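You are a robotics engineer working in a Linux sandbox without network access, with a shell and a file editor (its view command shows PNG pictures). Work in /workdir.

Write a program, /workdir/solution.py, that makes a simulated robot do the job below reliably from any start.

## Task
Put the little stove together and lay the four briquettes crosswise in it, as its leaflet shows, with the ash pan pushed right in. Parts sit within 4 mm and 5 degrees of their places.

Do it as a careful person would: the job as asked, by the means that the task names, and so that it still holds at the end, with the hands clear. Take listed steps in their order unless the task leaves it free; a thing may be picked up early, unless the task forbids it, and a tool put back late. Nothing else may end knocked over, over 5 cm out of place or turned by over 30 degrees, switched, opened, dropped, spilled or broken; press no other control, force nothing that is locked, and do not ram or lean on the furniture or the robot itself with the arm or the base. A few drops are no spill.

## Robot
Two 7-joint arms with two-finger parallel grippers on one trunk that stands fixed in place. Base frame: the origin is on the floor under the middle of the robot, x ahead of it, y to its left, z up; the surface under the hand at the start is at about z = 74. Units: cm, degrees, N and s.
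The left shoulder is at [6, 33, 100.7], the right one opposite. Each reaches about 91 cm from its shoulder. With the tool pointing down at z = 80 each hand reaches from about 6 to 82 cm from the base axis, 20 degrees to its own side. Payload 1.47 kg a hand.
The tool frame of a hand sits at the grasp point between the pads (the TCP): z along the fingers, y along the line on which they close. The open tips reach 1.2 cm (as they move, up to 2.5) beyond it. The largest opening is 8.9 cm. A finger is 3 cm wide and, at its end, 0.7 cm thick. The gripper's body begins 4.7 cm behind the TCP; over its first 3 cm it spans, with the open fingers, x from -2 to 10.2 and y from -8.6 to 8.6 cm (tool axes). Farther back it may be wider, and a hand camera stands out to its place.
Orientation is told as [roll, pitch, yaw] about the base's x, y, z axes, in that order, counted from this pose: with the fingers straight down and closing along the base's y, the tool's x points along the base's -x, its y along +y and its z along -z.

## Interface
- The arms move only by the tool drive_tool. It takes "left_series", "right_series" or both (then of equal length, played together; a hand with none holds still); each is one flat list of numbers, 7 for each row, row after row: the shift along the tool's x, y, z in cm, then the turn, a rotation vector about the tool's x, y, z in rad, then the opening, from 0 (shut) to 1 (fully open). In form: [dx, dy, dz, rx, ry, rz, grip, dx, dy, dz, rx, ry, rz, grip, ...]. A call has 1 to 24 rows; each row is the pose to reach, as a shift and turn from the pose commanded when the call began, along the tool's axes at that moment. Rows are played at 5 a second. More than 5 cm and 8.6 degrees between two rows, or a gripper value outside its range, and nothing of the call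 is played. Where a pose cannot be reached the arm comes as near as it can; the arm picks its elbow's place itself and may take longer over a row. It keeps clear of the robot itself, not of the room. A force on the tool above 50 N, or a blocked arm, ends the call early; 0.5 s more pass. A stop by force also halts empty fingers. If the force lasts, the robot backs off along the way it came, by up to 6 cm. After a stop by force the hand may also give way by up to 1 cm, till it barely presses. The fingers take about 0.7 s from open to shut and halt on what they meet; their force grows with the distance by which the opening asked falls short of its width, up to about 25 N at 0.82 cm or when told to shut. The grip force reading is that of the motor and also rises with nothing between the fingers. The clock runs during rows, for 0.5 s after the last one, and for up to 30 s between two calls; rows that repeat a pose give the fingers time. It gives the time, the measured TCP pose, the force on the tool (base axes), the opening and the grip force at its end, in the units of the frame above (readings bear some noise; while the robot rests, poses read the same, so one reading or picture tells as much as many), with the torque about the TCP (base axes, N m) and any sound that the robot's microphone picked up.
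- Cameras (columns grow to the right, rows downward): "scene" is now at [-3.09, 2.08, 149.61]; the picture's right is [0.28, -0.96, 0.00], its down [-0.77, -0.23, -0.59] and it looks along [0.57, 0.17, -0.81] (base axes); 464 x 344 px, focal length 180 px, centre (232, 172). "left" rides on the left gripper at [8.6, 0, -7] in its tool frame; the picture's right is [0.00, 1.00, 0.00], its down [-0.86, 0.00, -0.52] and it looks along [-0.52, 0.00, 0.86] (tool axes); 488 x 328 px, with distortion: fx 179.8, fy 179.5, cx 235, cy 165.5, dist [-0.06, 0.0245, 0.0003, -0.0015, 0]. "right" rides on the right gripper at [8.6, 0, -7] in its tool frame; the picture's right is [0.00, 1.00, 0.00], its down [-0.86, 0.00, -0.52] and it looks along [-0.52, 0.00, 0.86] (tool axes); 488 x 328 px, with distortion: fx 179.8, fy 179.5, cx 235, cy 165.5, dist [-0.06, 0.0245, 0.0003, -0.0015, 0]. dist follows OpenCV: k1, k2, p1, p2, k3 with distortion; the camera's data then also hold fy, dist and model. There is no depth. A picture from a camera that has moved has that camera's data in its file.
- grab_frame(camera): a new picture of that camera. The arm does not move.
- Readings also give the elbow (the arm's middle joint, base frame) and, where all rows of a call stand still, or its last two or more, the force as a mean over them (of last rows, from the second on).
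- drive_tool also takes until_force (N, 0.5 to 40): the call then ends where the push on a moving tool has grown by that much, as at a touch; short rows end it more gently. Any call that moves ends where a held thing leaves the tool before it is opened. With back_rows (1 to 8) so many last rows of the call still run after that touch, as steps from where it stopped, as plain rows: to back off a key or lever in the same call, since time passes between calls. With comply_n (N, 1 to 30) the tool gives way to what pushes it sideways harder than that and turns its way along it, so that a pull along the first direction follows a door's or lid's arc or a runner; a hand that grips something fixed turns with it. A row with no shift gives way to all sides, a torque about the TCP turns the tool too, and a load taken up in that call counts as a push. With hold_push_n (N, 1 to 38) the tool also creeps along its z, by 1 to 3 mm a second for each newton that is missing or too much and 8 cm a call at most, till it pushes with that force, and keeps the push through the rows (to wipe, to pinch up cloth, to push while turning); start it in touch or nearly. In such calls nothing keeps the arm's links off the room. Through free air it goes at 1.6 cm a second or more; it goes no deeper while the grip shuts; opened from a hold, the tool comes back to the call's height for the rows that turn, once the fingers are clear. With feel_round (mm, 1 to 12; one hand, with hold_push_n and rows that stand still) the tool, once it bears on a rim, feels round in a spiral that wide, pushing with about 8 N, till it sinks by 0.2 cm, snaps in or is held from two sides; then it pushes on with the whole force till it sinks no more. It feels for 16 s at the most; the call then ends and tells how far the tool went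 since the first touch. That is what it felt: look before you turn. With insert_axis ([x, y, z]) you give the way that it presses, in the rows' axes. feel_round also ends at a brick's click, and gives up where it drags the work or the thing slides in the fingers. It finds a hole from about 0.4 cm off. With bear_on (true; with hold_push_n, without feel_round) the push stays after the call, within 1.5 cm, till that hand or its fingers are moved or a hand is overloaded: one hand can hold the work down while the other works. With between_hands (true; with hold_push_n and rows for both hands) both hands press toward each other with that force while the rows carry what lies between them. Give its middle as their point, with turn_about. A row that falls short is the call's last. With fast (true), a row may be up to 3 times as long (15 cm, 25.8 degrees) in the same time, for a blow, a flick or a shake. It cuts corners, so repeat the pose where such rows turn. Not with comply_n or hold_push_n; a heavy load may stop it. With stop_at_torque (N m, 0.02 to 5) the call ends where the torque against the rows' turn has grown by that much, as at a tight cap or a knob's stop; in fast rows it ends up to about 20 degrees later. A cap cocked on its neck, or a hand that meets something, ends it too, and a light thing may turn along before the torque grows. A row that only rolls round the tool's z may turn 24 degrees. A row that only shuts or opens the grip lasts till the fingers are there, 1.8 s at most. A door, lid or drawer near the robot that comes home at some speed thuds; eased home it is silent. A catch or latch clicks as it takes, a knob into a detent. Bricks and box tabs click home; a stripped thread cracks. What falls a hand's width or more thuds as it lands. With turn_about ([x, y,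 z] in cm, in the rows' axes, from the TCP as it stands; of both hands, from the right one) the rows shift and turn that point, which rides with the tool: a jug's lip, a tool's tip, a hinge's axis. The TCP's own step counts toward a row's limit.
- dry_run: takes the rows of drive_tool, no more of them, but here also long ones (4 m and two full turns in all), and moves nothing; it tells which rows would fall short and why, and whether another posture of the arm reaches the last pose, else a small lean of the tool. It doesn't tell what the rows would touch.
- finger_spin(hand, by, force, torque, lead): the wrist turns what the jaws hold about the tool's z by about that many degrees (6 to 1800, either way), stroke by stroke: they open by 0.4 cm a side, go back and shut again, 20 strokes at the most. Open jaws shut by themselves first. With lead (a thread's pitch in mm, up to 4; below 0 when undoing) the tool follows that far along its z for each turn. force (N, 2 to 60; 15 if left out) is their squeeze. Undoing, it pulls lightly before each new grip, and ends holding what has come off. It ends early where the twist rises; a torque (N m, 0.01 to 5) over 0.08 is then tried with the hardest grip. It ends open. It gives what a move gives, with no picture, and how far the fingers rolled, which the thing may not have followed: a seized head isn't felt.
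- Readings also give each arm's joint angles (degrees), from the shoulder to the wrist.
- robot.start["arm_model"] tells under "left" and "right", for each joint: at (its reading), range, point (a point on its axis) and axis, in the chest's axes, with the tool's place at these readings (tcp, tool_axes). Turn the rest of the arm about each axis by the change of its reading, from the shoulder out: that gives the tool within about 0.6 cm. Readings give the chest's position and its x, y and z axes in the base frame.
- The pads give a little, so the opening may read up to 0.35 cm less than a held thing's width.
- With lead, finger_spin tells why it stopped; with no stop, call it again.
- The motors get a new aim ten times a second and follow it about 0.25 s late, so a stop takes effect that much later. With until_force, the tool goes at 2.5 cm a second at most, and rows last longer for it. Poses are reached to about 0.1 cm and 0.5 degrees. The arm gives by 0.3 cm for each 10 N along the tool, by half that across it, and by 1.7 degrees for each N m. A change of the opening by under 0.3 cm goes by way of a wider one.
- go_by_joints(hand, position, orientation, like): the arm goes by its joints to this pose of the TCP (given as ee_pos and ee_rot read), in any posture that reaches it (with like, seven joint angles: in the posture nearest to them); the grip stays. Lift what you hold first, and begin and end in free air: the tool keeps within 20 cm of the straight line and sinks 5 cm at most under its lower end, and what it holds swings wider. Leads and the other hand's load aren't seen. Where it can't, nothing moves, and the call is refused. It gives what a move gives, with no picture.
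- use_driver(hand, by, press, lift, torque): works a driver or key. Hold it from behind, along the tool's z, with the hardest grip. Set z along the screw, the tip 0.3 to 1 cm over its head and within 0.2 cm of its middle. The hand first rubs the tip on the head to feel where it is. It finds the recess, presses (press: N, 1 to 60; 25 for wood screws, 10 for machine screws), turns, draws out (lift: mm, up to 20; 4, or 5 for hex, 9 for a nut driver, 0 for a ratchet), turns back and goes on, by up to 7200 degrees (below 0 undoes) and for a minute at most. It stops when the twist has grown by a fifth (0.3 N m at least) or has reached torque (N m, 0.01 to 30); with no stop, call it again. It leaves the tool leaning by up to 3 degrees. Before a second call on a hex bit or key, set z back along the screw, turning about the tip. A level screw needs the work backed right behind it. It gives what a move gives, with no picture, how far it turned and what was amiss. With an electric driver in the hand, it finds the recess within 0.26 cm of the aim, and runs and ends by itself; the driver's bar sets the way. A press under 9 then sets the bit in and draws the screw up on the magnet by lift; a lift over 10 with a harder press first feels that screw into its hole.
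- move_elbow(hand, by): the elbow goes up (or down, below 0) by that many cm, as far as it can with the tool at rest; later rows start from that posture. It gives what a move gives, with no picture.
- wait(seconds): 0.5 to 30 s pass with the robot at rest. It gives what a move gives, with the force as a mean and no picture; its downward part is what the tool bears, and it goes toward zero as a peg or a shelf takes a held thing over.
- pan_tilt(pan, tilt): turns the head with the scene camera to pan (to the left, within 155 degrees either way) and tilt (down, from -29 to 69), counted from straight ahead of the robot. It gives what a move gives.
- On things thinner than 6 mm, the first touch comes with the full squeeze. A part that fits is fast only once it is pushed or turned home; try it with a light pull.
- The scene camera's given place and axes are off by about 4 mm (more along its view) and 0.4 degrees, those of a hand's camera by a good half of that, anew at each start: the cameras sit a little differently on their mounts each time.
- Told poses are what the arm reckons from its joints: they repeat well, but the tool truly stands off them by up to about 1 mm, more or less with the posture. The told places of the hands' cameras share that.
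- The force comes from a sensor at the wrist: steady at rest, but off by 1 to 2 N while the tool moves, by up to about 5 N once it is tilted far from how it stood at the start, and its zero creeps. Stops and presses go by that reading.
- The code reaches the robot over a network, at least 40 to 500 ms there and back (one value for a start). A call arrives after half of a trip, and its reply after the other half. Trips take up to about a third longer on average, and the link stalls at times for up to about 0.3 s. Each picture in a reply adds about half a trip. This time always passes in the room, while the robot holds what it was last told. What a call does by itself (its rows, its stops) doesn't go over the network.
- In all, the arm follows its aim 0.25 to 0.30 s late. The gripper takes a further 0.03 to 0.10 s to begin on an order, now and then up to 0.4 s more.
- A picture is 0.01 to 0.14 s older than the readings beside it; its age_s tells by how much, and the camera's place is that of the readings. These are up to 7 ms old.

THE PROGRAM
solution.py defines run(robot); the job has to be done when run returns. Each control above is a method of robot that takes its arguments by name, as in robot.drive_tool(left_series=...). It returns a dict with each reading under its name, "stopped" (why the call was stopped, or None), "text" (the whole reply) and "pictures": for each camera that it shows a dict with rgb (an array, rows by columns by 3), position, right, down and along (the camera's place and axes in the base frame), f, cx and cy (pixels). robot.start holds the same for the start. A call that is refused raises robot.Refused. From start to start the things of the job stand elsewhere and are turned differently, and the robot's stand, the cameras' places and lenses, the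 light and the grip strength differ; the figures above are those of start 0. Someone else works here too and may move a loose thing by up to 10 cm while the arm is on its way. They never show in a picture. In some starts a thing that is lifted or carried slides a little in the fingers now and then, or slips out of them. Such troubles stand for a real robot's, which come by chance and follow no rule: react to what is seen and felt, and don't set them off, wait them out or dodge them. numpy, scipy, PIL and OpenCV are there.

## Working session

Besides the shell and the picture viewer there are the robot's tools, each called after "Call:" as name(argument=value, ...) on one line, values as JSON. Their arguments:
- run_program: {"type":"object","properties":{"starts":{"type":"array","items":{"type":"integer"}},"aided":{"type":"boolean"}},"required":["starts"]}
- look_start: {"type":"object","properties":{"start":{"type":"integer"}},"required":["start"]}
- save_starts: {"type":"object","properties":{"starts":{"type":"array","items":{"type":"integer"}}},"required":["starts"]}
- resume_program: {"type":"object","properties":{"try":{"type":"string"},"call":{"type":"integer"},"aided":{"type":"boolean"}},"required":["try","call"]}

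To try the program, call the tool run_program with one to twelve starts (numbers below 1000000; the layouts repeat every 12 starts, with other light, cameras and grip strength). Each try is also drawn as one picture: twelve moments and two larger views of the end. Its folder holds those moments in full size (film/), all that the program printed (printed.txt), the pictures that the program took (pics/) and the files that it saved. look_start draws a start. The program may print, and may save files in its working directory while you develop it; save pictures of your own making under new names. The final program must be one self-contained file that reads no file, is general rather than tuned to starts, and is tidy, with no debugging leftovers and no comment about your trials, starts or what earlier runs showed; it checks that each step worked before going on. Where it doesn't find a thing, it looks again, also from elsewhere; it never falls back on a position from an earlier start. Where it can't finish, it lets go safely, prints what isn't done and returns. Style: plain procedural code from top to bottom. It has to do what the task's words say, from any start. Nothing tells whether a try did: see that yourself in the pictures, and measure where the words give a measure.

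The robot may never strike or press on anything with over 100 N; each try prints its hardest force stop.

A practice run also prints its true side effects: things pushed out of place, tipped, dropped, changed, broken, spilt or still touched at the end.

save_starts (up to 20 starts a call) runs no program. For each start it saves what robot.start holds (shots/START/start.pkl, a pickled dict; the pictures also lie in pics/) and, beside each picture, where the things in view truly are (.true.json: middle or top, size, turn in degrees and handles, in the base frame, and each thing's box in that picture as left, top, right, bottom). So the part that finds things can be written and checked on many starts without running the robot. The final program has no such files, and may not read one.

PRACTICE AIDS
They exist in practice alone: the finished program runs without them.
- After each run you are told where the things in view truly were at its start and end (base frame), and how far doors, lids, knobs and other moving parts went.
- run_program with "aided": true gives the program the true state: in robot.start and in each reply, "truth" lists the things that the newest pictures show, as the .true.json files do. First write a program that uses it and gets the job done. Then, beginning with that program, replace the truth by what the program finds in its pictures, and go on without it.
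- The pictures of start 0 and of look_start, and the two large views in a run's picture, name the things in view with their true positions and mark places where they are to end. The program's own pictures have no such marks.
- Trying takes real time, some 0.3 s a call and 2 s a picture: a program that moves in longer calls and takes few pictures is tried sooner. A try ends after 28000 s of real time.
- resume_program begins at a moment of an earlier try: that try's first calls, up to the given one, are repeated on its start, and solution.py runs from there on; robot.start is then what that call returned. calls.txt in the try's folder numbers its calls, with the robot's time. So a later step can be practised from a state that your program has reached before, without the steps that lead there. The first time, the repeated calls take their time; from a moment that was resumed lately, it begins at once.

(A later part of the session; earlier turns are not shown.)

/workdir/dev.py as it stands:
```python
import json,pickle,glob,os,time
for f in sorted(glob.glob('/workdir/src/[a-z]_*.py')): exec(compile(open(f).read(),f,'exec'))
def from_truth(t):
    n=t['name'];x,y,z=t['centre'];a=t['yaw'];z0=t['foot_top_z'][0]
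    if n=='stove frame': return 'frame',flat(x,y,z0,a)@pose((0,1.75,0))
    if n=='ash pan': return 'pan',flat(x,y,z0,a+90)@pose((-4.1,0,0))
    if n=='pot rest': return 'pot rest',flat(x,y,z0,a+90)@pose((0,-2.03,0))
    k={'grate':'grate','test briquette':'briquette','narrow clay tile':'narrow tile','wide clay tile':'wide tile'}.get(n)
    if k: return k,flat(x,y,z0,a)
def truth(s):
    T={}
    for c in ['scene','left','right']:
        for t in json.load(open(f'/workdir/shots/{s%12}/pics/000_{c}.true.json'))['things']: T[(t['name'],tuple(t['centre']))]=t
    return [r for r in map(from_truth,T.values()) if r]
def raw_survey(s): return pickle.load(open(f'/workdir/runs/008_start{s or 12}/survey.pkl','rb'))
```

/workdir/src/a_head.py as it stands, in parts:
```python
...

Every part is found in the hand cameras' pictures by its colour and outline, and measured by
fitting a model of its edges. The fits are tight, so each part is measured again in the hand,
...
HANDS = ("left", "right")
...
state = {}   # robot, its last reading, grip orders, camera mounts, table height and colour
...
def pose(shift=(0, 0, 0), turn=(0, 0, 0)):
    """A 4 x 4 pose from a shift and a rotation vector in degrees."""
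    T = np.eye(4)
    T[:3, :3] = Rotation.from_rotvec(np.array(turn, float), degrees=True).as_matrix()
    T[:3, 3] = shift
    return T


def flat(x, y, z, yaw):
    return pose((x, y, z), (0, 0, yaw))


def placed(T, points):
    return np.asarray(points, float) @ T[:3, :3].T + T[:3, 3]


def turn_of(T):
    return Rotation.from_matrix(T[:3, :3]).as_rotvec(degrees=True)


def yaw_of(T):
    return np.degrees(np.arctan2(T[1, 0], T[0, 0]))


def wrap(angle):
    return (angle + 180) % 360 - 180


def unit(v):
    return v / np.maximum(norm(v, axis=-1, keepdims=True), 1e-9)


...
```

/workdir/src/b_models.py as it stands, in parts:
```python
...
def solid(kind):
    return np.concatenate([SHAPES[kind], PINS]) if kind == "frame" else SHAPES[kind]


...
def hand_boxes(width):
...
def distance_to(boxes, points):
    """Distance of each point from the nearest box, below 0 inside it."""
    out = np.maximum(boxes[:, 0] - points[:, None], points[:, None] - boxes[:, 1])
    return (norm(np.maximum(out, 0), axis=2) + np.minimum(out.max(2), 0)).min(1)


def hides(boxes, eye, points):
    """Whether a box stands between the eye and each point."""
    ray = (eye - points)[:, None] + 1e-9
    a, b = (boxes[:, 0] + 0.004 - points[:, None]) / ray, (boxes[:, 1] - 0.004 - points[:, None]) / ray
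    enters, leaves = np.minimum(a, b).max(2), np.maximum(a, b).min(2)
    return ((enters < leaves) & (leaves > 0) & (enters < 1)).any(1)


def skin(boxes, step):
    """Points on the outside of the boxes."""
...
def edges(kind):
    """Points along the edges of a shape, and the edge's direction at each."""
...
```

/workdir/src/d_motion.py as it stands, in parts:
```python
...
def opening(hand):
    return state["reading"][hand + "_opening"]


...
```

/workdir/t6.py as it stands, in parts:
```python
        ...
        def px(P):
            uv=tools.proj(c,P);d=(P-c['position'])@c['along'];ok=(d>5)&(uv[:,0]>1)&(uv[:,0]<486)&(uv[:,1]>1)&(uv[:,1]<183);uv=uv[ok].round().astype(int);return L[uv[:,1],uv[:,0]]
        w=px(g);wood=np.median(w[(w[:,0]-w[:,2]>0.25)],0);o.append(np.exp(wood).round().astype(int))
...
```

View /workdir/pics/a.png

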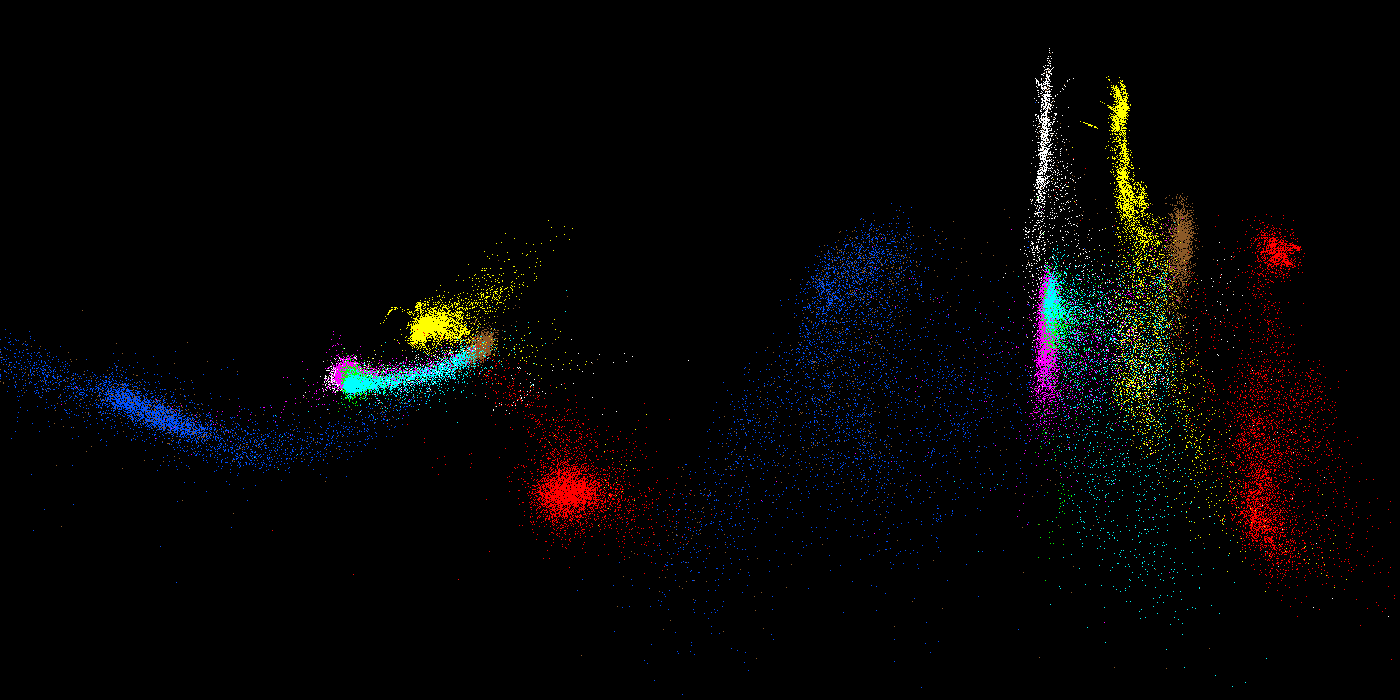

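```bash
cd /workdir && cat > src/c_vision.py <<'EOF'


# ---------------------------------------------------------------- pictures

CAMERA = pose((8.6, 0, -7), (0, -31.15, 0)) @ pose(turn=(0, 0, 90))   # in the tool's frame

# kind: its colour, the height at which its outline is sought, and how true its shape is
LOOKS = {"frame": ("blue", 0.5, 0.03), "pan": ("steel", 1.5, 0.04), "grate": ("dark", 0.6, 0.03),
         "briquette": ("dark", 1.75, 0.12), "pot rest": ("dark", 0.9, 0.03),
         "narrow tile": ("beige", 8.5, 0.06), "wide tile": ("red", 8.5, 0.06)}


def ramp(x, zero, one):
    return np.clip((x - zero) / (one - zero), 0, 1)


def camera(view):
    return view["told"] @ state["mount"][view["hand"]]


def pixels(view, points):
    """Projects points given in the camera's frame."""
    depth = np.maximum(points[..., 2], 0.3)
    x, y = points[..., 0] / depth, points[..., 1] / depth
    fx, fy, cx, cy, k1, k2, p1, p2, k3 = view["lens"]
    r = np.minimum(x * x + y * y, 4)
    s = 1 + r * (k1 + r * (k2 + r * k3))
    return np.stack([fx * (x * s + 2 * p1 * x * y + p2 * (r + 2 * x * x)) + cx,
                     fy * (y * s + p1 * (r + 2 * y * y) + 2 * p2 * x * y) + cy], -1)


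def sample(image, uv, method=cv2.INTER_LINEAR):
    """Reads an image at a list or a grid of pixels; it is 0 outside."""
    if uv.ndim == 2:
        return sample(image, uv[:, None], method)[:, 0]
    return cv2.remap(image, np.clip(uv, -9, 9999).astype(np.float32), None, method)


def seen_at(view, image, points):
    return sample(image, pixels(view, placed(inv(camera(view)), points)))


def view_of(hand, picture, width):
    told = pose(picture["position"])
    told[:3, :3] = Rotation.from_matrix(np.array([picture["right"], picture["down"], picture["along"]]).T).as_matrix()
    view = {"hand": hand, "told": told, "image": cv2.GaussianBlur(picture["rgb"].astype(np.float32), (0, 0), 0.5),
            "lens": (picture["f"], picture.get("fy", picture["f"]), picture["cx"], picture["cy"],
                     *picture.get("dist", np.zeros(5)))}
    clear = np.ones(picture["rgb"].shape[:2], np.uint8)
    for piece in hand_boxes(width)[:-2]:
        points = placed(inv(CAMERA @ state["mount"][hand]), skin(piece[None], 2))
        if (points[:, 2] > 1).any():
            cv2.fillConvexPoly(clear, cv2.convexHull(pixels(view, points[points[:, 2] > 1]).astype(np.int32)), 0)
    view["clear"] = cv2.erode(clear, np.ones((7, 7)), borderValue=0).astype(np.float32)
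    return view


def look(hand):
    return view_of(hand, state["robot"].grab_frame(camera=hand)["pictures"][hand], opening(hand))


def log_colour(view):
    return np.log(cv2.GaussianBlur(view["image"], (0, 0), 0.6) + 4)


def learn_wood(hand, views):
    """Takes the bench's colour in this camera as the measure for all other colours."""
    bench = np.array([(x, y, state["table"]) for x in range(35, 75) for y in range(-30, 30)], float)
    tones = np.concatenate([seen_at(view, log_colour(view), bench)[seen_at(view, view["clear"], bench) > 0.9]
                            for view in views])
    state["wood"][hand] = np.median(tones[tones[:, 0] - tones[:, 2] > 0.2], axis=0)


def colour(view, name):
    """For each pixel, how well it matches a named colour, from 0 to 1."""
    if "wood" not in view:
        r, g, b = np.moveaxis(log_colour(view) - state["wood"][view["hand"]], 2, 0)
        warm, green, light = r - b, g - (r + b) / 2, (r + g + b) / 3
        blue = ramp(warm, -0.75, -1.05)
        grey = ramp(warm + 0.35 * np.minimum(light + 0.3, 0), -0.2, -0.45) * ramp(green, 0.03, 0) * (1 - blue)
        view.update(blue=blue, dark=grey * ramp(light, 0.1, -0.1), steel=grey * ramp(light, -0.5, 0),
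                    beige=ramp(green, -0.01, 0.02) * ramp(green - 0.2 * warm, 0.03, 0.06) * ramp(light, -1.5, 0.6),
                    red=ramp(green, -0.08, -0.16) * ramp(warm, 0, 0.2) * ramp(light, -2, 0),
                    wood=ramp(abs(warm), 0.25, 0.12) * ramp(abs(green), 0.06, 0.03))
    return view[name]


# ---------------------------------------------------------------- fitting a shape to pictures

def in_sight(view, points, others):
    """Which points lie in the picture, hidden neither by the hand nor by other things."""
    seen = seen_at(view, view["clear"], points) > 0.9
    for boxes, T in others:
        seen[seen] = ~hides(boxes, placed(inv(T), camera(view)[:3, 3]), placed(inv(T), points[seen]))
    return seen


def visible_edges(kind, T, view, others):
    """Edge points that the view shows, their directions, and on which sides the part lies."""
    to_camera = inv(camera(view)) @ T
    eye = inv(to_camera)[:3, 3]
    if kind == "briquette":
        hull = cv2.convexHull(pixels(view, placed(to_camera, BRIQUETTE_SKIN)).astype(np.float32), returnPoints=False)
        corners = BRIQUETTE_SKIN[hull[:, 0]]
        runs = [(a + (b - a) * (i + 0.5) / n, unit(b - a)) for a, b in zip(corners, np.roll(corners, -1, 0))
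                for n in [int(norm(b - a) / 0.3) + 1] for i in range(n)]
        points, directions = np.moveaxis(np.array(runs), 1, 0)
    else:
        points, directions = edges(kind)
    keep = in_sight(view, placed(T, points), [*others, (solid(kind), T)])
    keep &= norm(np.cross(directions, unit(points - eye)), axis=1) > 0.3
    points, directions = points[keep], directions[keep]
    across = unit(np.cross(directions, points - eye))
    margin = 0.6 if kind == "briquette" else 0.15
    sides = np.array([hides(SHAPES[kind], eye, eye + 3 * (points + s * margin * across - eye)) for s in (1, -1)]).T
    if kind == "briquette":
        inward = (across * ((0, 0, 1.75) - points)).sum(1)
        sides = np.array([inward > 0, inward <= 0]).T
    return points, directions, sides


def edge_evidence(kind, T, view, others, about, span):
    """Across each visible edge: the picture's contrast, and how the edge moves with part and camera."""
    points, directions, sides = visible_edges(kind, T, view, others)
    if len(points) < 5:
        return None
    to_camera = inv(camera(view)) @ T
    q = placed(to_camera, points)
    uv = pixels(view, q)
    along = unit(pixels(view, placed(to_camera, points + 0.01 * directions)) - uv)
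    normal = along[:, ::-1] * (1, -1)
    rate = np.stack([((pixels(view, q + 0.01 * e) - uv) * normal).sum(1) / 0.01 for e in np.eye(3)], 1)
    to_about = inv(about) @ camera(view)
    push = rate @ to_about[:3, :3].T
    J = np.zeros((len(q), 18))
    J[:, :6] = np.c_[push, np.radians(np.cross(placed(to_about, q), push))]
    J[:, 6 + 6 * HANDS.index(view["hand"]):][:, :6] = -np.c_[rate, np.radians(np.cross(q, rate))]

    line = uv[:, None] + np.arange(-span - 2, span + 2.1, 0.5)[:, None] * normal[:, None]
    tones = sum(sample(view["image"], line + s * along[:, None], cv2.INTER_CUBIC) for s in (-1, 0, 1)) / 3
    contrast = norm(tones[:, 5:-3] - tones[:, 3:-5], axis=2) * sample(view["clear"], line[:, 4:-4])
    own = sample(colour(view, LOOKS[kind][0]), line)
    own = np.maximum(own[:, 8:] * sides[:, :1], own[:, :-8] * sides[:, 1:])

    offsets = uv[:, None] - uv
    apart = abs((offsets * normal[:, None]).sum(2))
    crowded = ((apart > 0.4) & (apart < 2.6) & (norm(offsets, axis=2) < 4.5) & (abs(normal @ normal.T) > 0.8)).any(1)
    error = np.hypot(0.3, LOOKS[kind][2] * norm(rate, axis=1)) * np.where(crowded, 3, 1)
    return J, contrast, 0.3 + 0.7 * ramp(own, 0, 0.5), error, ~sides.all(1)


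def best_twist(J, strength, spread, span):
    """Of many twists within the spread, the one that puts most edges on contrast."""
    few = slice(None, None, len(J) // 500 + 1)
    J, strength = J[few, :6], strength[few]
    best, rows = np.zeros(6), np.arange(len(J))
    for scale in (1, 0.3, 0.1):
        blur = max(0.1 * scale * np.median(norm(J * spread, axis=1)), 0.5)
        soft = cv2.GaussianBlur(strength.astype(np.float32), (0, 1), 2 * blur)
        twists = best + SCATTER * spread * scale
        at = np.clip(np.rint(2 * (twists @ J.T + span)).astype(int), 0, 4 * span)
        best = twists[np.argmax(soft[rows, at].mean(1) * (1 - 0.01 * ((twists / spread) ** 2).sum(1)))]
    return best


SCATTER = np.vstack([np.zeros(6), np.random.default_rng(0).normal(size=(4000, 6))])


def fit(kind, T, views, spread, others=(), about=None, calibrate=False):
    """Fits a part's pose to the pictures, and with calibrate also the cameras' mounts.

    spread is how far the pose may be off, along and about the axes of about (or its own).
    Returns the pose and the share of its outline that the pictures bear out.
    """
    about = T if about is None else about
    spread = np.concatenate([spread, np.tile(np.repeat([0.2, 0.4], 3), 2) * (1 if calibrate else 1e-4)])
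    total, share = np.zeros(18), 0.0
    for span in (36, 8, 4):
        evidence = [e for e in (edge_evidence(kind, T, v, others, about, span) for v in views) if e]
        if not evidence:
            return T, 0.0
        J, contrast, own, error, outline = (np.concatenate(column) for column in zip(*evidence))
        twist = np.zeros(18)
        if span > 8:
            twist[:6] = best_twist(J, np.minimum(contrast, 25) * own / error[:, None] ** 0.5, spread[:6], span)
        else:
            left, middle, right = contrast[:, :-2], contrast[:, 1:-1], contrast[:, 2:]
            peaks = ((middle >= left) & (middle > right)) * np.sqrt(middle) * own[:, 1:-1]
            places = np.arange(0.5 - span, span - 0.4, 0.5) + 0.25 * (left - right) / np.minimum(left + right - 2 * middle, -1e-3)
            rows = np.arange(len(J))
            for loose in np.array([1, 0.6, 0.3, 0.1]) * span / 4:
                width = np.minimum(error, 1.5) + loose
                pick = np.argmax(peaks * np.exp(-0.5 * ((places - (J @ twist)[:, None]) / (2 * width[:, None])) ** 2), 1)
                offset = places[rows, pick]
                firm = ramp(middle[rows, pick], 3, 14) * own[rows, pick + 1] * (peaks[rows, pick] > 0)
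                for _ in range(3):
                    weight = 0.2 * firm / error ** 2 / (1 + ((offset - J @ twist) / width) ** 2) ** 2
                    twist = np.linalg.solve((J.T * weight) @ J + np.diag(spread ** -2.0),
                                            (J.T * weight) @ offset - total / spread ** 2)
            borne = (abs(offset - J @ twist) < 0.4 + 1.3 * error) * (firm > 0.3)
            share = borne[outline].sum() / (outline.sum() + 8)
        total += twist
        step = about @ pose(twist[:3], twist[3:6]) @ inv(about)
        T, about = step @ T, step @ about
        for hand, change in zip(HANDS, twist[6:].reshape(2, 6) * calibrate):
            state["mount"][hand] = state["mount"][hand] @ pose(change[:3], change[3:])
    return T, share


def on_table(shift, turn, height=0.05):
    """The spread of a pose that can only slide and turn on a level surface."""
    return np.array([shift, shift, height, 0.1, 0.1, turn])


# ---------------------------------------------------------------- finding parts

CELL = 0.4
BENCH = np.stack(np.meshgrid(np.arange(18, 94, CELL), np.arange(-66, 70, CELL), indexing="ij"), -1)


def bench_points(height):
    return np.dstack([BENCH, np.full(BENCH.shape[:2], state["table"] + height)])


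def candidates(kind, views, base, count):
    """Level poses at which the part's colour, seen from above, has the part's outline."""
    name, height, _ = LOOKS[kind]
    points = bench_points(base + height)
    total, weights = 0, 1e-9
    for view in views:
        rays = camera(view)[:3, 3] - points
        weight = seen_at(view, view["clear"], points) * (np.maximum(rays[..., 2], 0) / norm(rays, axis=2)) ** 8
        total, weights = total + weight * seen_at(view, colour(view, name), points), weights + weight
    plan = (total / weights).astype(np.float32)
    flattened = SHAPES[kind] * (1, 1, 0) + [(0, 0, -9), (0, 0, 9)]
    cells = np.stack(np.meshgrid(*[np.arange(-40, 41) * CELL] * 2, [0], indexing="ij"), -1).reshape(-1, 3)
    yaws = np.arange(0, 360 if kind in ("frame", "pan", "pot rest") else 180, 4)
    scores = []
    for yaw in yaws:
        outside = distance_to(flattened, placed(flat(0, 0, 0, -yaw), cells)).reshape(81, 81)
        inner, ring = ramp(outside, 0.2, -0.2), ramp(outside, -0.2, 0.2) * (outside < 1.1)
        scores.append(cv2.filter2D(plan, -1, inner / inner.sum() - ring / ring.sum()))
    scores, found = np.array(scores), []
    for _ in range(count):
        k, i, j = np.unravel_index(scores.argmax(), scores.shape)
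        if scores[k, i, j] < 0.1:
            break
        found.append(flat(*BENCH[i, j], state["table"] + base, yaws[k]))
        scores[abs(wrap((yaws - yaws[k]) * 360 / (yaws[-1] + 4))) < 50, max(i - 6, 0):i + 7, max(j - 6, 0):j + 7] = 0
    return found
EOF
cat >> dev.py <<'EOF'
def reset(): state.update(mount={h:np.eye(4) for h in HANDS},table=74.0,wood={})
def survey_views(s):
    reset();V=[view_of(h,c,r[h+'_opening']) for h,c,r in raw_survey(s)]
    for h in HANDS: learn_wood(h,[v for v in V if v['hand']==h])
    return V
def sym_err(k,A,B):
    out=[]
    for f in ((0,) if k in('frame','pan','pot rest') else (0,180)):
        D=inv(B)@A@pose(turn=(0,0,f));out.append((abs(yaw_of(D)),D[:3,3],yaw_of(D)))
    o=min(out,key=lambda a:a[0]);return np.r_[o[1],o[2]]
def draw(view,things,others=(),s=2,crop=None):
    im=cv2.resize((255*(view['image'].clip(0,255)/255)**.7).astype(np.uint8)[...,::-1],None,fx=s,fy=s,interpolation=cv2.INTER_CUBIC)
    im[cv2.resize(cv2.morphologyEx(view['clear'],cv2.MORPH_GRADIENT,np.ones((2,2))),None,fx=s,fy=s)>0.7]=(255,0,255)
    for k,T in things:
        P,D,S=visible_edges(k,T,view,[o for o in others if o[1] is not T])
        if len(P)==0: continue
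        for p,o in zip(pixels(view,placed(inv(camera(view))@T,P)),S.all(1)): cv2.circle(im,tuple(np.round((p+.5)*s-.5).astype(int).tolist()),1 if s>2 else 0,(0,255,255) if o else (0,255,0),-1)
    return cv2.rotate(im,cv2.ROTATE_180)
EOF
cat > t7.py <<'EOF'
from dev import *
import sys
np.set_printoptions(precision=2,suppress=True,linewidth=200)
for s in map(int,sys.argv[1:]):
    V=survey_views(s);TR=truth(s);t=time.time()
    O=[(solid(k),T) for k,T in TR]
    F=[T for k,T in TR if k=='frame'][0]
    F2,q=fit('frame',F,V,on_table(.3,1,.3),[o for o in O if o[1] is not F],calibrate=True)
    print(s,'frame',sym_err('frame',F2,F),round(q,2),[np.r_[m[:3,3],turn_of(m)] for m in state['mount'].values()],round(time.time()-t,1))
    for k in LOOKS:
        t=time.time();n=sum(a==k for a,_ in TR)
        C=candidates(k,V,0.8 if 'tile' in k else 0,n+4);t1=time.time()-t;out=[]
        for T in C:
            T2,q=fit(k,T,V,on_table(.5,3),[o for o,(a,_) in zip(O,TR) if a!=k and 'tile' not in a or (a!=k and 'tile' not in k)])
            e=min((sym_err(k,T2,B) for a,B in TR if a==k),key=lambda e:norm(e[:2])+abs(e[3])/10)
            out.append('%.2f'%q+(' OK%.2f/%.1f'%(norm(e[:2]),e[3]) if norm(e[:2])<0.6 and abs(e[3])<5 else ' x'))
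        print('  ',k,' | '.join(out),round(t1,1),round(time.time()-t,1))
cv2.imwrite('pics/a.png',np.vstack([np.hstack([draw(V[i],TR,O) for i in r]) for r in ((1,2),(4,5))]))
EOF
python3 t7.py 0 9
```

```text
0 frame [ 0.03  0.02 -0.1  -0.3 ] 0.98 [array([-0.08, -0.26, -0.13,  0.14, -0.28,  0.05]), array([ 0.28,  0.08,  0.03, -0.44,  0.19, -0.03])] 1.5
   frame 0.24 x | 0.98 OK0.03/-0.3 | 0.21 x | 0.46 x | 0.41 x 1.1 7.4
   pan 0.59 OK0.08/0.3 | 0.41 x | 0.33 x | 0.33 x | 0.21 x 0.5 2.0
   grate 0.95 OK0.08/0.2 | 0.59 x | 0.17 x | 0.62 x | 0.46 x 0.4 3.4
   briquette 0.91 OK0.06/0.0 | 0.88 OK0.04/-1.8 | 0.94 OK0.15/0.1 | 0.28 x | 0.82 OK0.01/-2.0 | 0.59 x | 0.44 x | 0.49 x 0.2 0.6
   pot rest 0.90 OK0.05/0.2 | 0.96 OK0.10/-0.2 | 0.69 x | 0.64 x | 0.56 x | 0.44 x 0.4 1.2
   narrow tile 0.82 OK0.08/-0.4 | 0.58 OK0.12/0.2 | 0.51 x | 0.27 x | 0.48 x | 0.21 x 0.1 0.7
   wide tile 0.55 OK0.10/-0.0 | 0.44 OK0.15/0.4 | 0.23 x | 0.18 x | 0.26 x | 0.25 x 0.1 0.6
9 frame [ 0.1  -0.03  0.28 -0.03] 0.95 [array([ 0.07, -0.23, -0.02, -0.01, -0.33, -0.21]), array([ 0.32, -0.18,  0.04, -0.29, -0.24, -0.24])] 1.3
   frame 0.25 x | 0.28 x | 0.95 OK0.11/-0.0 | 0.34 x | 0.37 x 1.1 7.4
   pan 0.51 x | 0.75 OK0.10/-0.3 | 0.36 x | 0.41 x | 0.10 x 0.5 1.7
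   grate 0.87 OK0.06/-0.3 | 0.39 x | 0.51 x | 0.17 x | 0.42 x 0.4 2.0
   briquette 0.95 OK0.16/-0.3 | 0.95 OK0.10/0.5 | 0.91 OK0.20/-1.6 | 0.86 OK0.12/1.5 | 0.43 x | 0.26 x | 0.50 x | 0.36 x 0.2 0.8
   pot rest 0.92 OK0.10/0.3 | 0.86 OK0.18/0.8 | 0.52 x | 0.60 x | 0.50 x | 0.51 x 0.4 1.2
   narrow tile 0.68 OK0.19/-0.5 | 0.65 OK0.16/-1.0 | 0.47 x | 0.57 x | 0.37 x | 0.30 x 0.1 0.6
   wide tile 0.56 OK0.18/-1.4 | 0.48 OK0.18/-0.6 | 0.34 x | 0.21 x | 0.34 x | 0.28 x 0.1 0.6
```

View /workdir/pics/a.png

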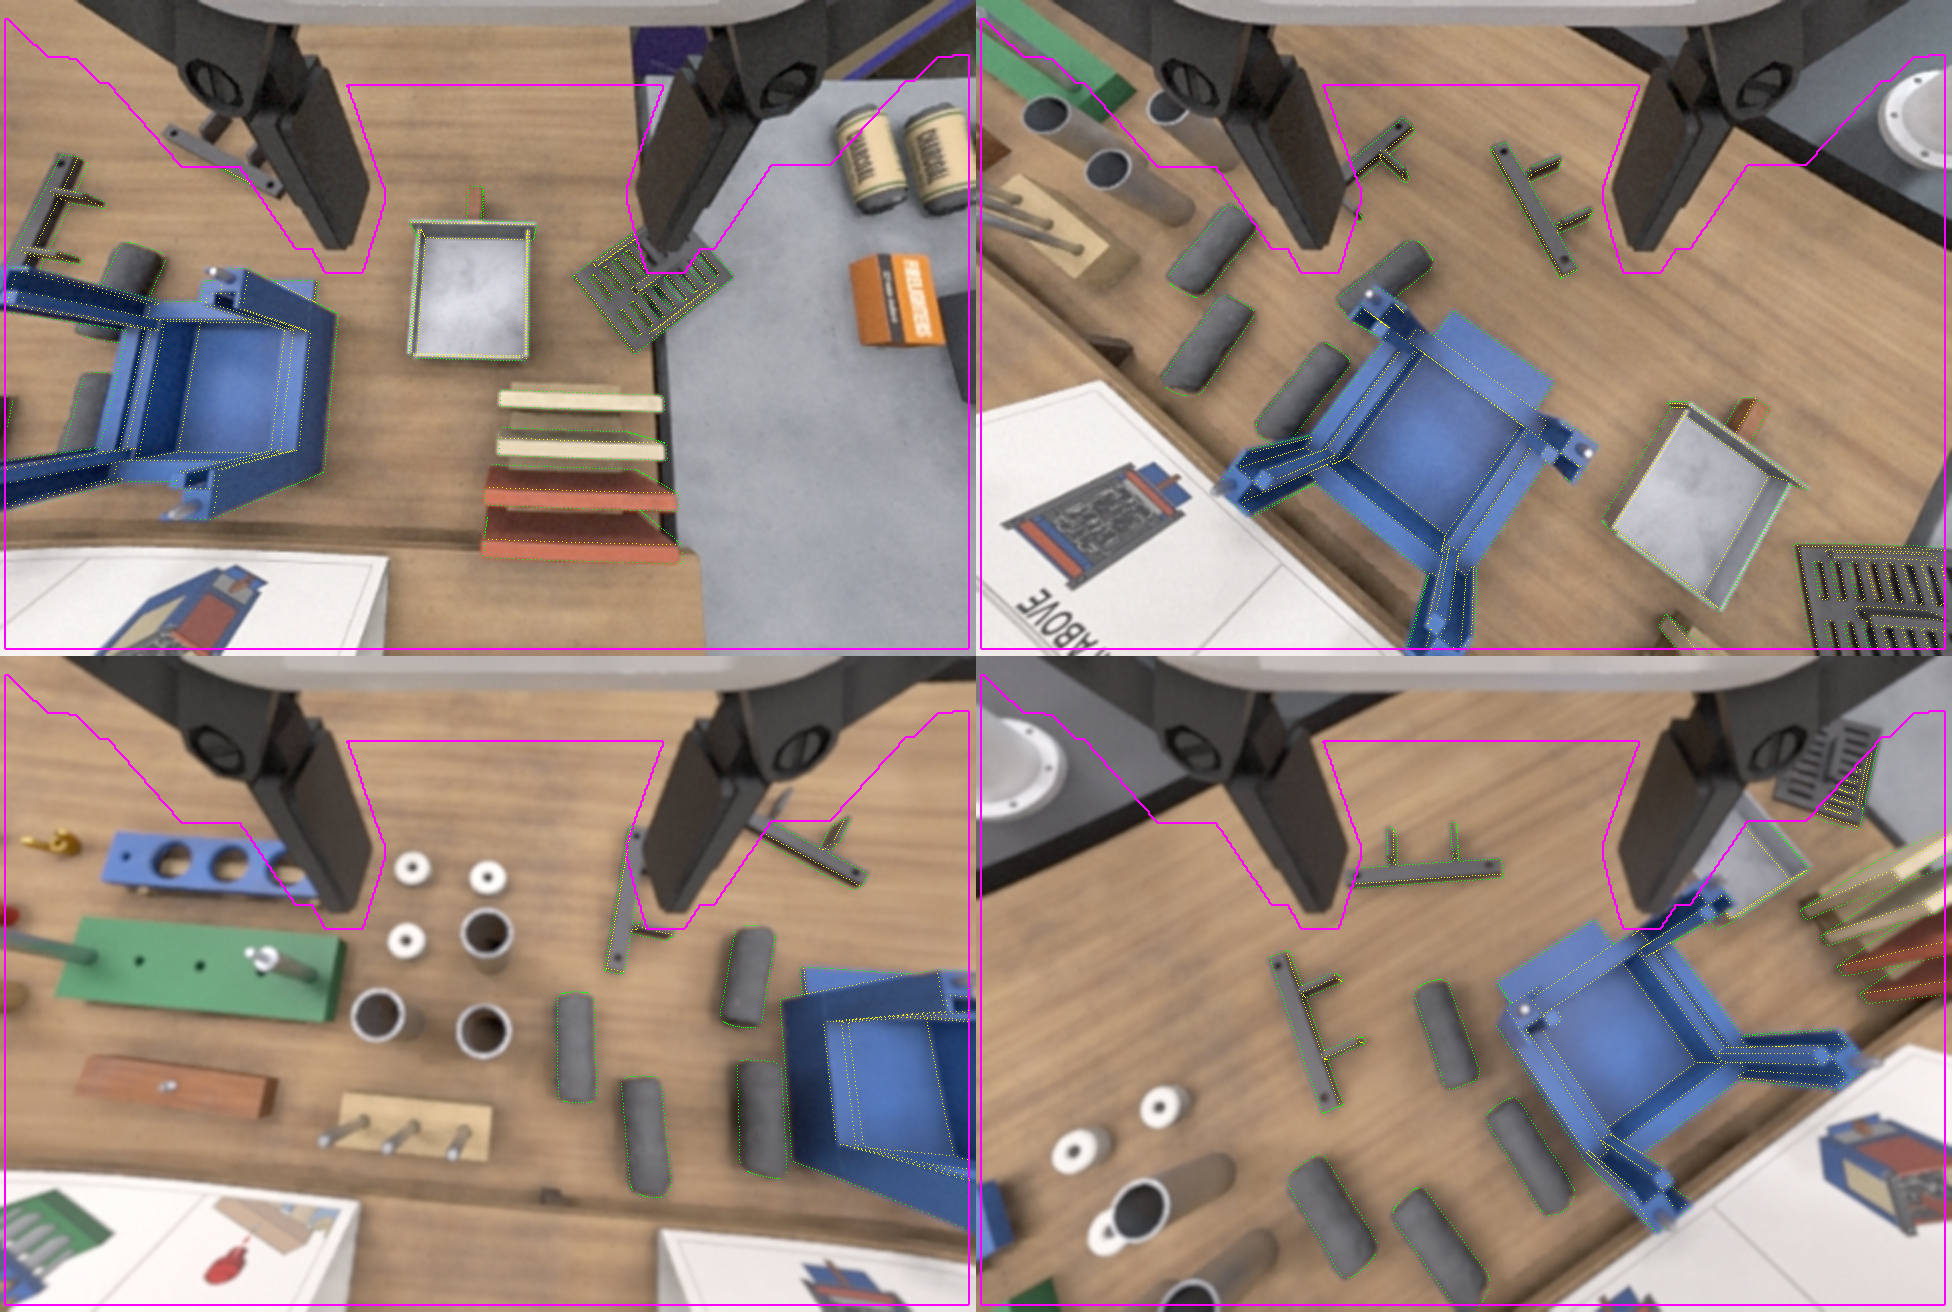

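```bash
cd /workdir && python3 - <<'EOF'
import re
s=open('src/c_vision.py').read()
s=s.replace("found.append(flat(*BENCH[i, j], state[\"table\"] + base, yaws[k]))","found.append((scores[k, i, j], flat(*BENCH[i, j], state[\"table\"] + base, yaws[k])))")
s=s.replace('"""Level poses at which the part\'s colour, seen from above, has the part\'s outline."""','"""Scores and level poses at which the part\'s colour, seen from above, has the part\'s outline."""')
open('src/c_vision.py','w').write(s)
EOF
cat > t7.py <<'EOF'
from dev import *
import sys
np.set_printoptions(precision=2,suppress=True,linewidth=200)
R={k:([],[]) for k in LOOKS}
for s in map(int,sys.argv[1:]):
    V=survey_views(s);TR=truth(s);t=time.time()
    O=[(solid(k),T) for k,T in TR]
    for k in LOOKS:
        n=sum(a==k for a,_ in TR)
        C=candidates(k,V,0.8 if 'tile' in k else 0,n+3);out=[]
        for sc,T in C:
            T2,q=fit(k,T,V,on_table(.5,3),[O[i] for i,(a,_) in enumerate(TR) if a=='frame' and k!='frame'])
            if k=='frame' and q>.7: T2,q=fit(k,T2,V,on_table(.3,1,.05),calibrate=True)
            e=min((sym_err(k,T2,B) for a,B in TR if a==k),key=lambda e:norm(e[:2])+abs(e[3])/10)
            ok=norm(e[:2])<0.6 and abs(e[3])<5;out.append(ok)
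            R[k][int(ok)].append((round(float(sc),2),round(float(q),2),s))
        if sum(out)!=n: print('MISS',s,k,out)
for k,(bad,good) in R.items():
    print(k,'good',sorted(good,key=lambda a:a[0]+a[1])[:5],'\n    bad',sorted(bad,key=lambda a:-a[0]-a[1])[:5])
EOF
export OMP_NUM_THREADS=1 OPENBLAS_NUM_THREADS=1; (python3 t7.py 0 1 2 3 4 5 > o1.txt & python3 t7.py 6 7 8 9 10 11 > o2.txt; wait); cat o1.txt o2.txt
```

```text
MISS 0 grate [np.False_, np.False_, np.False_, np.False_]
MISS 0 narrow tile [np.True_, np.False_, np.False_, np.False_, np.False_]
MISS 0 wide tile [np.False_, np.True_, np.False_, np.False_, np.False_]
MISS 1 frame [np.False_, np.False_, np.False_, np.False_]
MISS 3 pot rest [np.True_, np.True_, np.False_, np.False_, np.True_]
MISS 5 briquette [np.True_, np.True_, np.True_, np.False_, np.False_, np.False_, np.False_]
frame good [(0.53, 0.58, 0), (0.49, 0.69, 3), (0.5, 0.97, 5), (0.5, 0.98, 4), (0.51, 0.98, 2)] 
    bad [(0.47, 0.52, 0), (0.48, 0.42, 4), (0.47, 0.42, 2), (0.48, 0.41, 3), (0.48, 0.41, 5)]
pan good [(0.66, 0.45, 0), (0.72, 0.6, 2), (0.68, 0.65, 1), (0.7, 0.64, 3), (0.69, 0.67, 4)] 
    bad [(0.71, 0.6, 4), (0.71, 0.53, 3), (0.75, 0.43, 5), (0.71, 0.44, 2), (0.67, 0.45, 1)]
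grate good [(0.45, 0.84, 3), (0.51, 0.84, 1), (0.51, 0.89, 4), (0.49, 0.91, 5), (0.53, 0.96, 2)] 
    bad [(0.43, 0.82, 0), (0.32, 0.73, 2), (0.32, 0.7, 1), (0.32, 0.66, 2), (0.29, 0.68, 5)]
briquette good [(0.54, 0.74, 0), (0.49, 0.83, 3), (0.68, 0.69, 0), (0.59, 0.82, 1), (0.72, 0.7, 0)] 
    bad [(0.53, 0.81, 2), (0.52, 0.79, 1), (0.55, 0.55, 2), (0.54, 0.54, 1), (0.52, 0.53, 5)]
pot rest good [(0.69, 0.54, 0), (0.62, 0.68, 0), (0.52, 0.78, 3), (0.73, 0.7, 1), (0.74, 0.72, 1)] 
    bad [(0.68, 0.68, 4), (0.68, 0.67, 5), (0.67, 0.63, 2), (0.66, 0.61, 2), (0.69, 0.58, 4)]
narrow tile good [(0.67, 0.44, 2), (0.6, 0.54, 5), (0.66, 0.49, 3), (0.53, 0.62, 3), (0.62, 0.6, 2)] 
    bad [(0.46, 0.58, 5), (0.59, 0.41, 0), (0.51, 0.48, 4), (0.45, 0.54, 5), (0.5, 0.46, 4)]
wide tile good [(0.63, 0.31, 1), (0.58, 0.39, 0), (0.58, 0.45, 5), (0.63, 0.43, 5), (0.73, 0.35, 3)] 
    bad [(0.59, 0.65, 2), (0.61, 0.51, 2), (0.63, 0.41, 0), (0.57, 0.46, 2), (0.45, 0.43, 0)]
MISS 6 frame [np.False_, np.False_, np.False_, np.False_]
MISS 9 briquette [np.True_, np.True_, np.True_, np.False_, np.False_, np.False_, np.False_]
frame good [(0.52, 0.64, 9), (0.69, 0.69, 7), (0.51, 0.96, 10), (0.6, 0.99, 11), (0.65, 0.97, 8)] 
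    bad [(0.53, 0.56, 8), (0.53, 0.49, 11), (0.58, 0.36, 8), (0.54, 0.37, 11), (0.47, 0.42, 10)]
pan good [(0.74, 0.5, 7), (0.71, 0.6, 6), (0.71, 0.64, 8), (0.72, 0.65, 11), (0.74, 0.68, 10)] 
    bad [(0.73, 0.49, 10), (0.7, 0.52, 11), (0.74, 0.47, 9), (0.72, 0.47, 8), (0.72, 0.4, 6)]
grate good [(0.4, 0.86, 9), (0.46, 0.84, 6), (0.5, 0.84, 7), (0.48, 0.89, 10), (0.55, 0.94, 11)] 
    bad [(0.35, 0.7, 8), (0.34, 0.65, 11), (0.33, 0.58, 11), (0.29, 0.6, 7), (0.3, 0.54, 11)]
briquette good [(0.61, 0.76, 6), (0.5, 0.88, 10), (0.62, 0.77, 9), (0.72, 0.76, 9), (0.7, 0.8, 8)] 
    bad [(0.53, 0.56, 11), (0.48, 0.59, 7), (0.51, 0.55, 8), (0.51, 0.52, 6), (0.51, 0.47, 10)]
pot rest good [(0.71, 0.69, 6), (0.78, 0.66, 9), (0.69, 0.78, 6), (0.68, 0.82, 7), (0.74, 0.77, 7)] 
    bad [(0.68, 0.65, 8), (0.66, 0.63, 8), (0.65, 0.64, 11), (0.67, 0.6, 11), (0.57, 0.66, 8)]
narrow tile good [(0.61, 0.55, 7), (0.71, 0.51, 11), (0.56, 0.7, 8), (0.64, 0.65, 6), (0.66, 0.63, 9)] 
    bad [(0.48, 0.56, 6), (0.44, 0.56, 10), (0.51, 0.49, 11), (0.46, 0.53, 8), (0.46, 0.52, 10)]
wide tile good [(0.52, 0.49, 9), (0.63, 0.46, 6), (0.63, 0.46, 7), (0.66, 0.45, 11), (0.6, 0.52, 7)] 
    bad [(0.49, 0.37, 9), (0.45, 0.39, 8), (0.49, 0.29, 7), (0.43, 0.34, 6), (0.48, 0.27, 8)]
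```

```bash
cd /workdir && python3 - <<'EOF'
s=open('src/c_vision.py').read()
a=s.index('def view_of');b=s.index('def look(')
s=s[:a]+'''def uncovered(view, things):
    """A mask of the pixels that show none of the things' boxes."""
    mask = np.ones(view["image"].shape[:2], np.uint8)
    for boxes, T in things:
        for piece in boxes:
            points = placed(inv(camera(view)) @ T, skin(piece[None], 3))
            if (points[:, 2] > 1).any():
                cv2.fillConvexPoly(mask, cv2.convexHull(np.rint(pixels(view, points[points[:, 2] > 1])).astype(np.int32)), 0)
    return cv2.erode(mask, np.ones((5, 5)), borderValue=0).astype(np.float32)


def view_of(hand, picture, width):
    told = pose(picture["position"])
    told[:3, :3] = Rotation.from_matrix(np.array([picture["right"], picture["down"], picture["along"]]).T).as_matrix()
    view = {"hand": hand, "told": told, "image": cv2.GaussianBlur(picture["rgb"].astype(np.float32), (0, 0), 0.5),
            "lens": (picture["f"], picture.get("fy", picture["f"]), picture["cx"], picture["cy"],
                     *picture.get("dist", np.zeros(5)))}
    view["clear"] = uncovered(view, [(hand_boxes(width)[:-2], told @ inv(CAMERA))])
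    return view


'''+s[b:]
a=s.index('def candidates');b=s.index('    flattened =')
s=s[:a]+'''def candidates(kind, views, others, base, count):
    """Scores and level poses at which the part's colour, seen from above, has the part's outline."""
    name, height, _ = LOOKS[kind]
    points = bench_points(base + height)
    total, weights = 0, 1e-9
    for view in views:
        rays = camera(view)[:3, 3] - points
        weight = seen_at(view, view["clear"] * uncovered(view, others), points)
        weight = weight * (np.maximum(rays[..., 2], 0) / norm(rays, axis=2)) ** 4
        total = total + weight * np.log1p(8 * seen_at(view, colour(view, name), points))
        weights = weights + weight
    plan = (np.expm1(total / weights) / 8).astype(np.float32)
'''+s[b:]
open('src/c_vision.py','w').write(s)
EOF
cat > t8.py <<'EOF'
from dev import *
import sys
np.set_printoptions(precision=2,suppress=True,linewidth=200)
for s in map(int,sys.argv[1:]):
    V=survey_views(s);TR=truth(s);out=[]
    O=[(solid(k),T) for k,T in TR if k=='frame']
    for k in LOOKS:
        n=sum(a==k for a,_ in TR)
        C=candidates(k,V,O if k!='frame' else [],0.8 if 'tile' in k else 0,n+3);o=k[:4]+':'
        for sc,T in C[:n+1]:
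            e=min((sym_err(k,T,B) for a,B in TR if a==k),key=lambda e:norm(e[:2])+abs(e[3])/10)
            o+=' %d'%(100*sc)+('(%.1f,%d)'%(norm(e[:2]),e[3]) if norm(e[:2])<3 and (abs(e[3])<15 or k=='frame') else 'x')
        out.append(o)
    print(s,*out)
EOF
export OMP_NUM_THREADS=1 OPENBLAS_NUM_THREADS=1; (python3 t8.py 0 1 2 3 4 5 > o1.txt & python3 t8.py 6 7 8 9 10 11 > o2.txt; wait); cat o1.txt o2.txt
```

```text
0 fram: 61(0.1,0) 56(0.3,179) pan: 68x 67(0.8,-2) grat: 43(0.4,-2) 26x briq: 71(0.5,-4) 69(0.6,-1) 69(0.4,0) 56x 55(0.3,1) pot : 61(0.4,0) 59(0.7,-1) 57x narr: 56(0.5,1) 49(0.7,1) 43(2.7,-2) wide: 57(0.4,1) 56(0.6,1) 44x
1 fram: 59(0.2,0) 56x pan: 72x 72(0.1,1) grat: 51(0.1,0) 32x briq: 71(0.2,-3) 69(0.1,2) 67(0.2,-1) 63(0.3,-1) 53x pot : 73(0.4,0) 72(0.3,0) 65x narr: 65(0.0,0) 64(0.4,0) 45(2.5,0) wide: 62(0.2,0) 62(0.4,0) 47(2.5,0)
2 fram: 61(0.1,0) 56x pan: 74(0.1,-1) 73x grat: 52(0.1,-1) 31x briq: 73(0.0,1) 71(0.2,1) 65(0.4,-3) 64(0.1,-2) 50x pot : 78(0.1,0) 73(0.3,2) 69x narr: 71(0.1,0) 66(0.1,0) 51x wide: 78(0.1,0) 77(0.3,0) 60(2.6,0)
3 fram: 59(0.4,1) 57x pan: 70x 70(0.8,-2) grat: 47(0.4,0) 27x briq: 73(0.4,1) 65(0.1,-2) 64(0.3,2) 59(0.5,-8) 58x pot : 71(0.5,1) 70(0.4,-1) 63x narr: 60(0.4,-1) 55(0.3,-1) 46(2.7,-1) wide: 67(0.3,-1) 65(0.2,-1) 51(2.9,-1)
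4 fram: 61(0.3,0) 55(2.3,96) pan: 71x 71(0.4,1) grat: 49(0.2,1) 32x briq: 73(0.1,0) 71(0.1,1) 68(0.4,-3) 58(0.1,4) 54x pot : 76(0.3,-1) 75(0.3,-1) 67x narr: 68(0.1,-1) 67(0.3,-1) 52x wide: 65(0.1,-1) 57(0.4,-1) 49(2.7,-1)
5 fram: 58(0.1,1) 57x pan: 75(0.3,0) 75x grat: 47(0.2,-1) 28x briq: 76(0.1,-3) 71(0.1,-4) 63(0.3,1) 57(0.1,1) 54x pot : 76(0.1,-2) 69(0.3,0) 64x narr: 63(0.3,-2) 60(0.1,1) 47(2.9,-2) wide: 61(0.3,1) 58(0.5,1) 46(2.9,-2)
6 fram: 57(3.0,-90) 57x pan: 73x 73(0.8,-4) grat: 45(0.3,2) 28x briq: 81(0.1,0) 73(0.3,3) 73(0.4,0) 67(0.3,-1) 50(2.7,0) pot : 70(0.1,0) 69(0.2,-2) 65x narr: 62(0.1,-2) 61(0.1,-2) 46(2.7,-2) wide: 63(0.1,-2) 56(0.3,-2) 47(2.7,1)
7 fram: 75(0.3,-2) 64x pan: 77(0.3,0) 77x grat: 52(0.3,0) 30x briq: 75(0.5,-4) 73(0.4,0) 72(0.3,4) 71(0.1,3) 50x pot : 71(0.5,0) 67(0.2,2) 66x narr: 61(0.1,1) 59(0.1,-2) 45(2.9,1) wide: 61(0.1,-2) 58(0.1,-2) 48(2.9,-2)
8 fram: 72(0.2,2) 62x pan: 74x 73(0.3,0) grat: 55(0.4,-1) 35x briq: 72(0.4,-4) 71(0.1,4) 70(0.4,-4) 70(0.4,-4) 53x pot : 71(0.3,-1) 70(0.2,-1) 65x narr: 59(0.1,1) 58(0.3,1) 46(2.9,1) wide: 56(0.3,1) 56(0.3,1) 44x
9 fram: 61(0.3,1) 55(1.0,177) pan: 77x 76(0.6,-4) grat: 40(0.1,0) 27x briq: 75(0.2,0) 75(0.2,1) 69(0.2,4) 59x 58x pot : 77(0.1,0) 74(0.1,2) 69x narr: 65(0.3,-1) 61(0.4,-1) 48(2.6,2) wide: 62(0.5,-1) 50(0.6,-1) 48(2.3,-1)
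10 fram: 62(0.3,2) 55(0.7,-178) pan: 76(0.3,1) 76x grat: 49(0.3,0) 26x briq: 74(0.2,-3) 70(0.1,-1) 63(0.3,-2) 58(0.2,5) 54x pot : 72(0.3,1) 71(0.1,-1) 65x narr: 62(0.1,-2) 55(0.1,1) 46(2.7,-2) wide: 62(0.1,-2) 61(0.1,-2) 49(2.7,-2)
11 fram: 65(0.4,2) 57(0.7,-90) pan: 72(0.2,1) 71x grat: 50(0.3,0) 31(2.9,0) briq: 77(0.3,0) 73(0.3,0) 72(0.5,2) 71(0.4,1) 47x pot : 74(0.3,0) 70(0.4,1) 68x narr: 64(0.2,0) 51(0.1,0) 47(2.8,0) wide: 62(0.4,0) 59(0.2,0) 48x
```

```bash
cd /workdir && python3 - <<'EOF'
s=open('src/c_vision.py').read()
s=s.replace('''        view.update(blue=blue, dark=grey * ramp(light, 0.1, -0.1), steel=grey * ramp(light, -0.5, 0),''','''        red = ramp(green, -0.08, -0.16) * ramp(warm, 0, 0.2)
        view.update(blue=blue, dark=grey * ramp(light, 0.1, -0.1), steel=np.maximum(grey * ramp(light, -0.5, 0), red),''')
s=s.replace('''red=ramp(green, -0.08, -0.16) * ramp(warm, 0, 0.2) * ramp(light, -2, 0),
                    wood=''','''red=red * ramp(light, -2, 0), wood=''')
s=s.replace('''            borne = (abs(offset - J @ twist) < 0.4 + 1.3 * error) * (firm > 0.3)
            share = borne[outline].sum() / (outline.sum() + 8)''','''            borne = (abs(offset - J @ twist) < 0.3 + 1.2 * np.minimum(error, 1.5)) * ramp(firm, 0.1, 0.5)
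            counts = np.where(outline, 1, 0.4)
            share = borne @ counts / (counts.sum() + 8)''')
open('src/c_vision.py','w').write(s)
s=open('t7.py').read()
s=s.replace("candidates(k,V,0.8 if 'tile' in k else 0,n+3)","candidates(k,V,[O[i] for i,(a,_) in enumerate(TR) if a=='frame' and k!='frame'],0.8 if 'tile' in k else 0,n+5)").replace("print('MISS',s,k,out)","print('MISS',s,k,np.array(out,int))").replace('[:5]','[:4]')
open('t7.py','w').write(s)
EOF
export OMP_NUM_THREADS=1 OPENBLAS_NUM_THREADS=1; (python3 t7.py 0 1 2 3 4 5 > o1.txt & python3 t7.py 6 7 8 9 10 11 > o2.txt; wait); cat o1.txt o2.txt
```

```text
MISS 0 grate [0 0 0 0 0 0]
MISS 0 narrow tile [1 0 0 0 0 0 0]
MISS 0 wide tile [1 0 0 0 0 0 0]
MISS 1 pot rest [1 1 0 0 1 0 0]
MISS 3 pot rest [1 1 0 0 1 0 0]
frame good [(0.62, 0.54, 0), (0.59, 0.67, 3), (0.6, 0.9, 1), (0.59, 0.92, 5)] 
    bad [(0.55, 0.84, 2), (0.55, 0.83, 4), (0.52, 0.84, 5), (0.54, 0.8, 1)]
pan good [(0.68, 0.53, 0), (0.71, 0.71, 3), (0.71, 0.8, 4), (0.75, 0.79, 2)] 
    bad [(0.71, 0.69, 4), (0.72, 0.6, 1), (0.71, 0.61, 3), (0.74, 0.54, 2)]
grate good [(0.48, 0.77, 3), (0.49, 0.87, 5), (0.53, 0.84, 4), (0.52, 0.87, 1)] 
    bad [(0.43, 0.78, 0), (0.31, 0.69, 2), (0.32, 0.66, 1), (0.32, 0.65, 2)]
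briquette good [(0.56, 0.69, 0), (0.7, 0.58, 0), (0.66, 0.63, 1), (0.69, 0.62, 0)] 
    bad [(0.49, 0.8, 2), (0.53, 0.56, 1), (0.52, 0.57, 1), (0.51, 0.58, 2)]
pot rest good [(0.55, 0.51, 1), (0.61, 0.46, 0), (0.52, 0.68, 3), (0.6, 0.63, 0)] 
    bad [(0.68, 0.68, 4), (0.68, 0.65, 5), (0.69, 0.6, 2), (0.69, 0.6, 4)]
narrow tile good [(0.6, 0.51, 3), (0.68, 0.46, 1), (0.56, 0.59, 3), (0.59, 0.58, 5)] 
    bad [(0.47, 0.6, 4), (0.47, 0.59, 5), (0.47, 0.59, 5), (0.51, 0.5, 4)]
wide tile good [(0.58, 0.42, 0), (0.63, 0.39, 1), (0.6, 0.44, 5), (0.57, 0.5, 5)] 
    bad [(0.59, 0.59, 2), (0.57, 0.56, 2), (0.56, 0.55, 2), (0.61, 0.48, 2)]
MISS 6 pot rest [1 1 0 0 1 0 0]
MISS 9 pan [0 1 1 0 0 0]
MISS 9 briquette [1 1 1 0 0 0 0 0 0]
MISS 11 pan [1 0 1 0 0 0]
frame good [(0.62, 0.63, 9), (0.65, 0.68, 11), (0.72, 0.7, 8), (0.76, 0.67, 7)] 
    bad [(0.55, 0.81, 10), (0.51, 0.82, 6), (0.56, 0.6, 9), (0.56, 0.57, 7)]
pan good [(0.61, 0.67, 11), (0.62, 0.75, 9), (0.74, 0.66, 8), (0.73, 0.69, 11)] 
    bad [(0.76, 0.61, 10), (0.77, 0.57, 9), (0.74, 0.59, 6), (0.74, 0.57, 8)]
grate good [(0.41, 0.81, 9), (0.51, 0.78, 11), (0.46, 0.87, 6), (0.53, 0.82, 7)] 
    bad [(0.35, 0.67, 8), (0.31, 0.66, 11), (0.31, 0.57, 11), (0.3, 0.57, 7)]
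briquette good [(0.7, 0.67, 8), (0.7, 0.7, 9), (0.61, 0.81, 10), (0.73, 0.69, 11)] 
    bad [(0.48, 0.56, 11), (0.47, 0.5, 7), (0.46, 0.51, 10), (0.5, 0.46, 6)]
pot rest good [(0.52, 0.64, 6), (0.78, 0.64, 9), (0.7, 0.74, 11), (0.68, 0.78, 7)] 
    bad [(0.69, 0.54, 9), (0.55, 0.68, 10), (0.68, 0.55, 11), (0.63, 0.59, 6)]
narrow tile good [(0.51, 0.48, 11), (0.52, 0.56, 6), (0.59, 0.54, 7), (0.58, 0.59, 8)] 
    bad [(0.46, 0.54, 6), (0.45, 0.54, 10), (0.46, 0.51, 7), (0.44, 0.53, 10)]
wide tile good [(0.55, 0.47, 6), (0.51, 0.52, 9), (0.59, 0.45, 6), (0.62, 0.45, 7)] 
    bad [(0.44, 0.54, 11), (0.49, 0.4, 9), (0.45, 0.42, 8), (0.44, 0.41, 8)]
```

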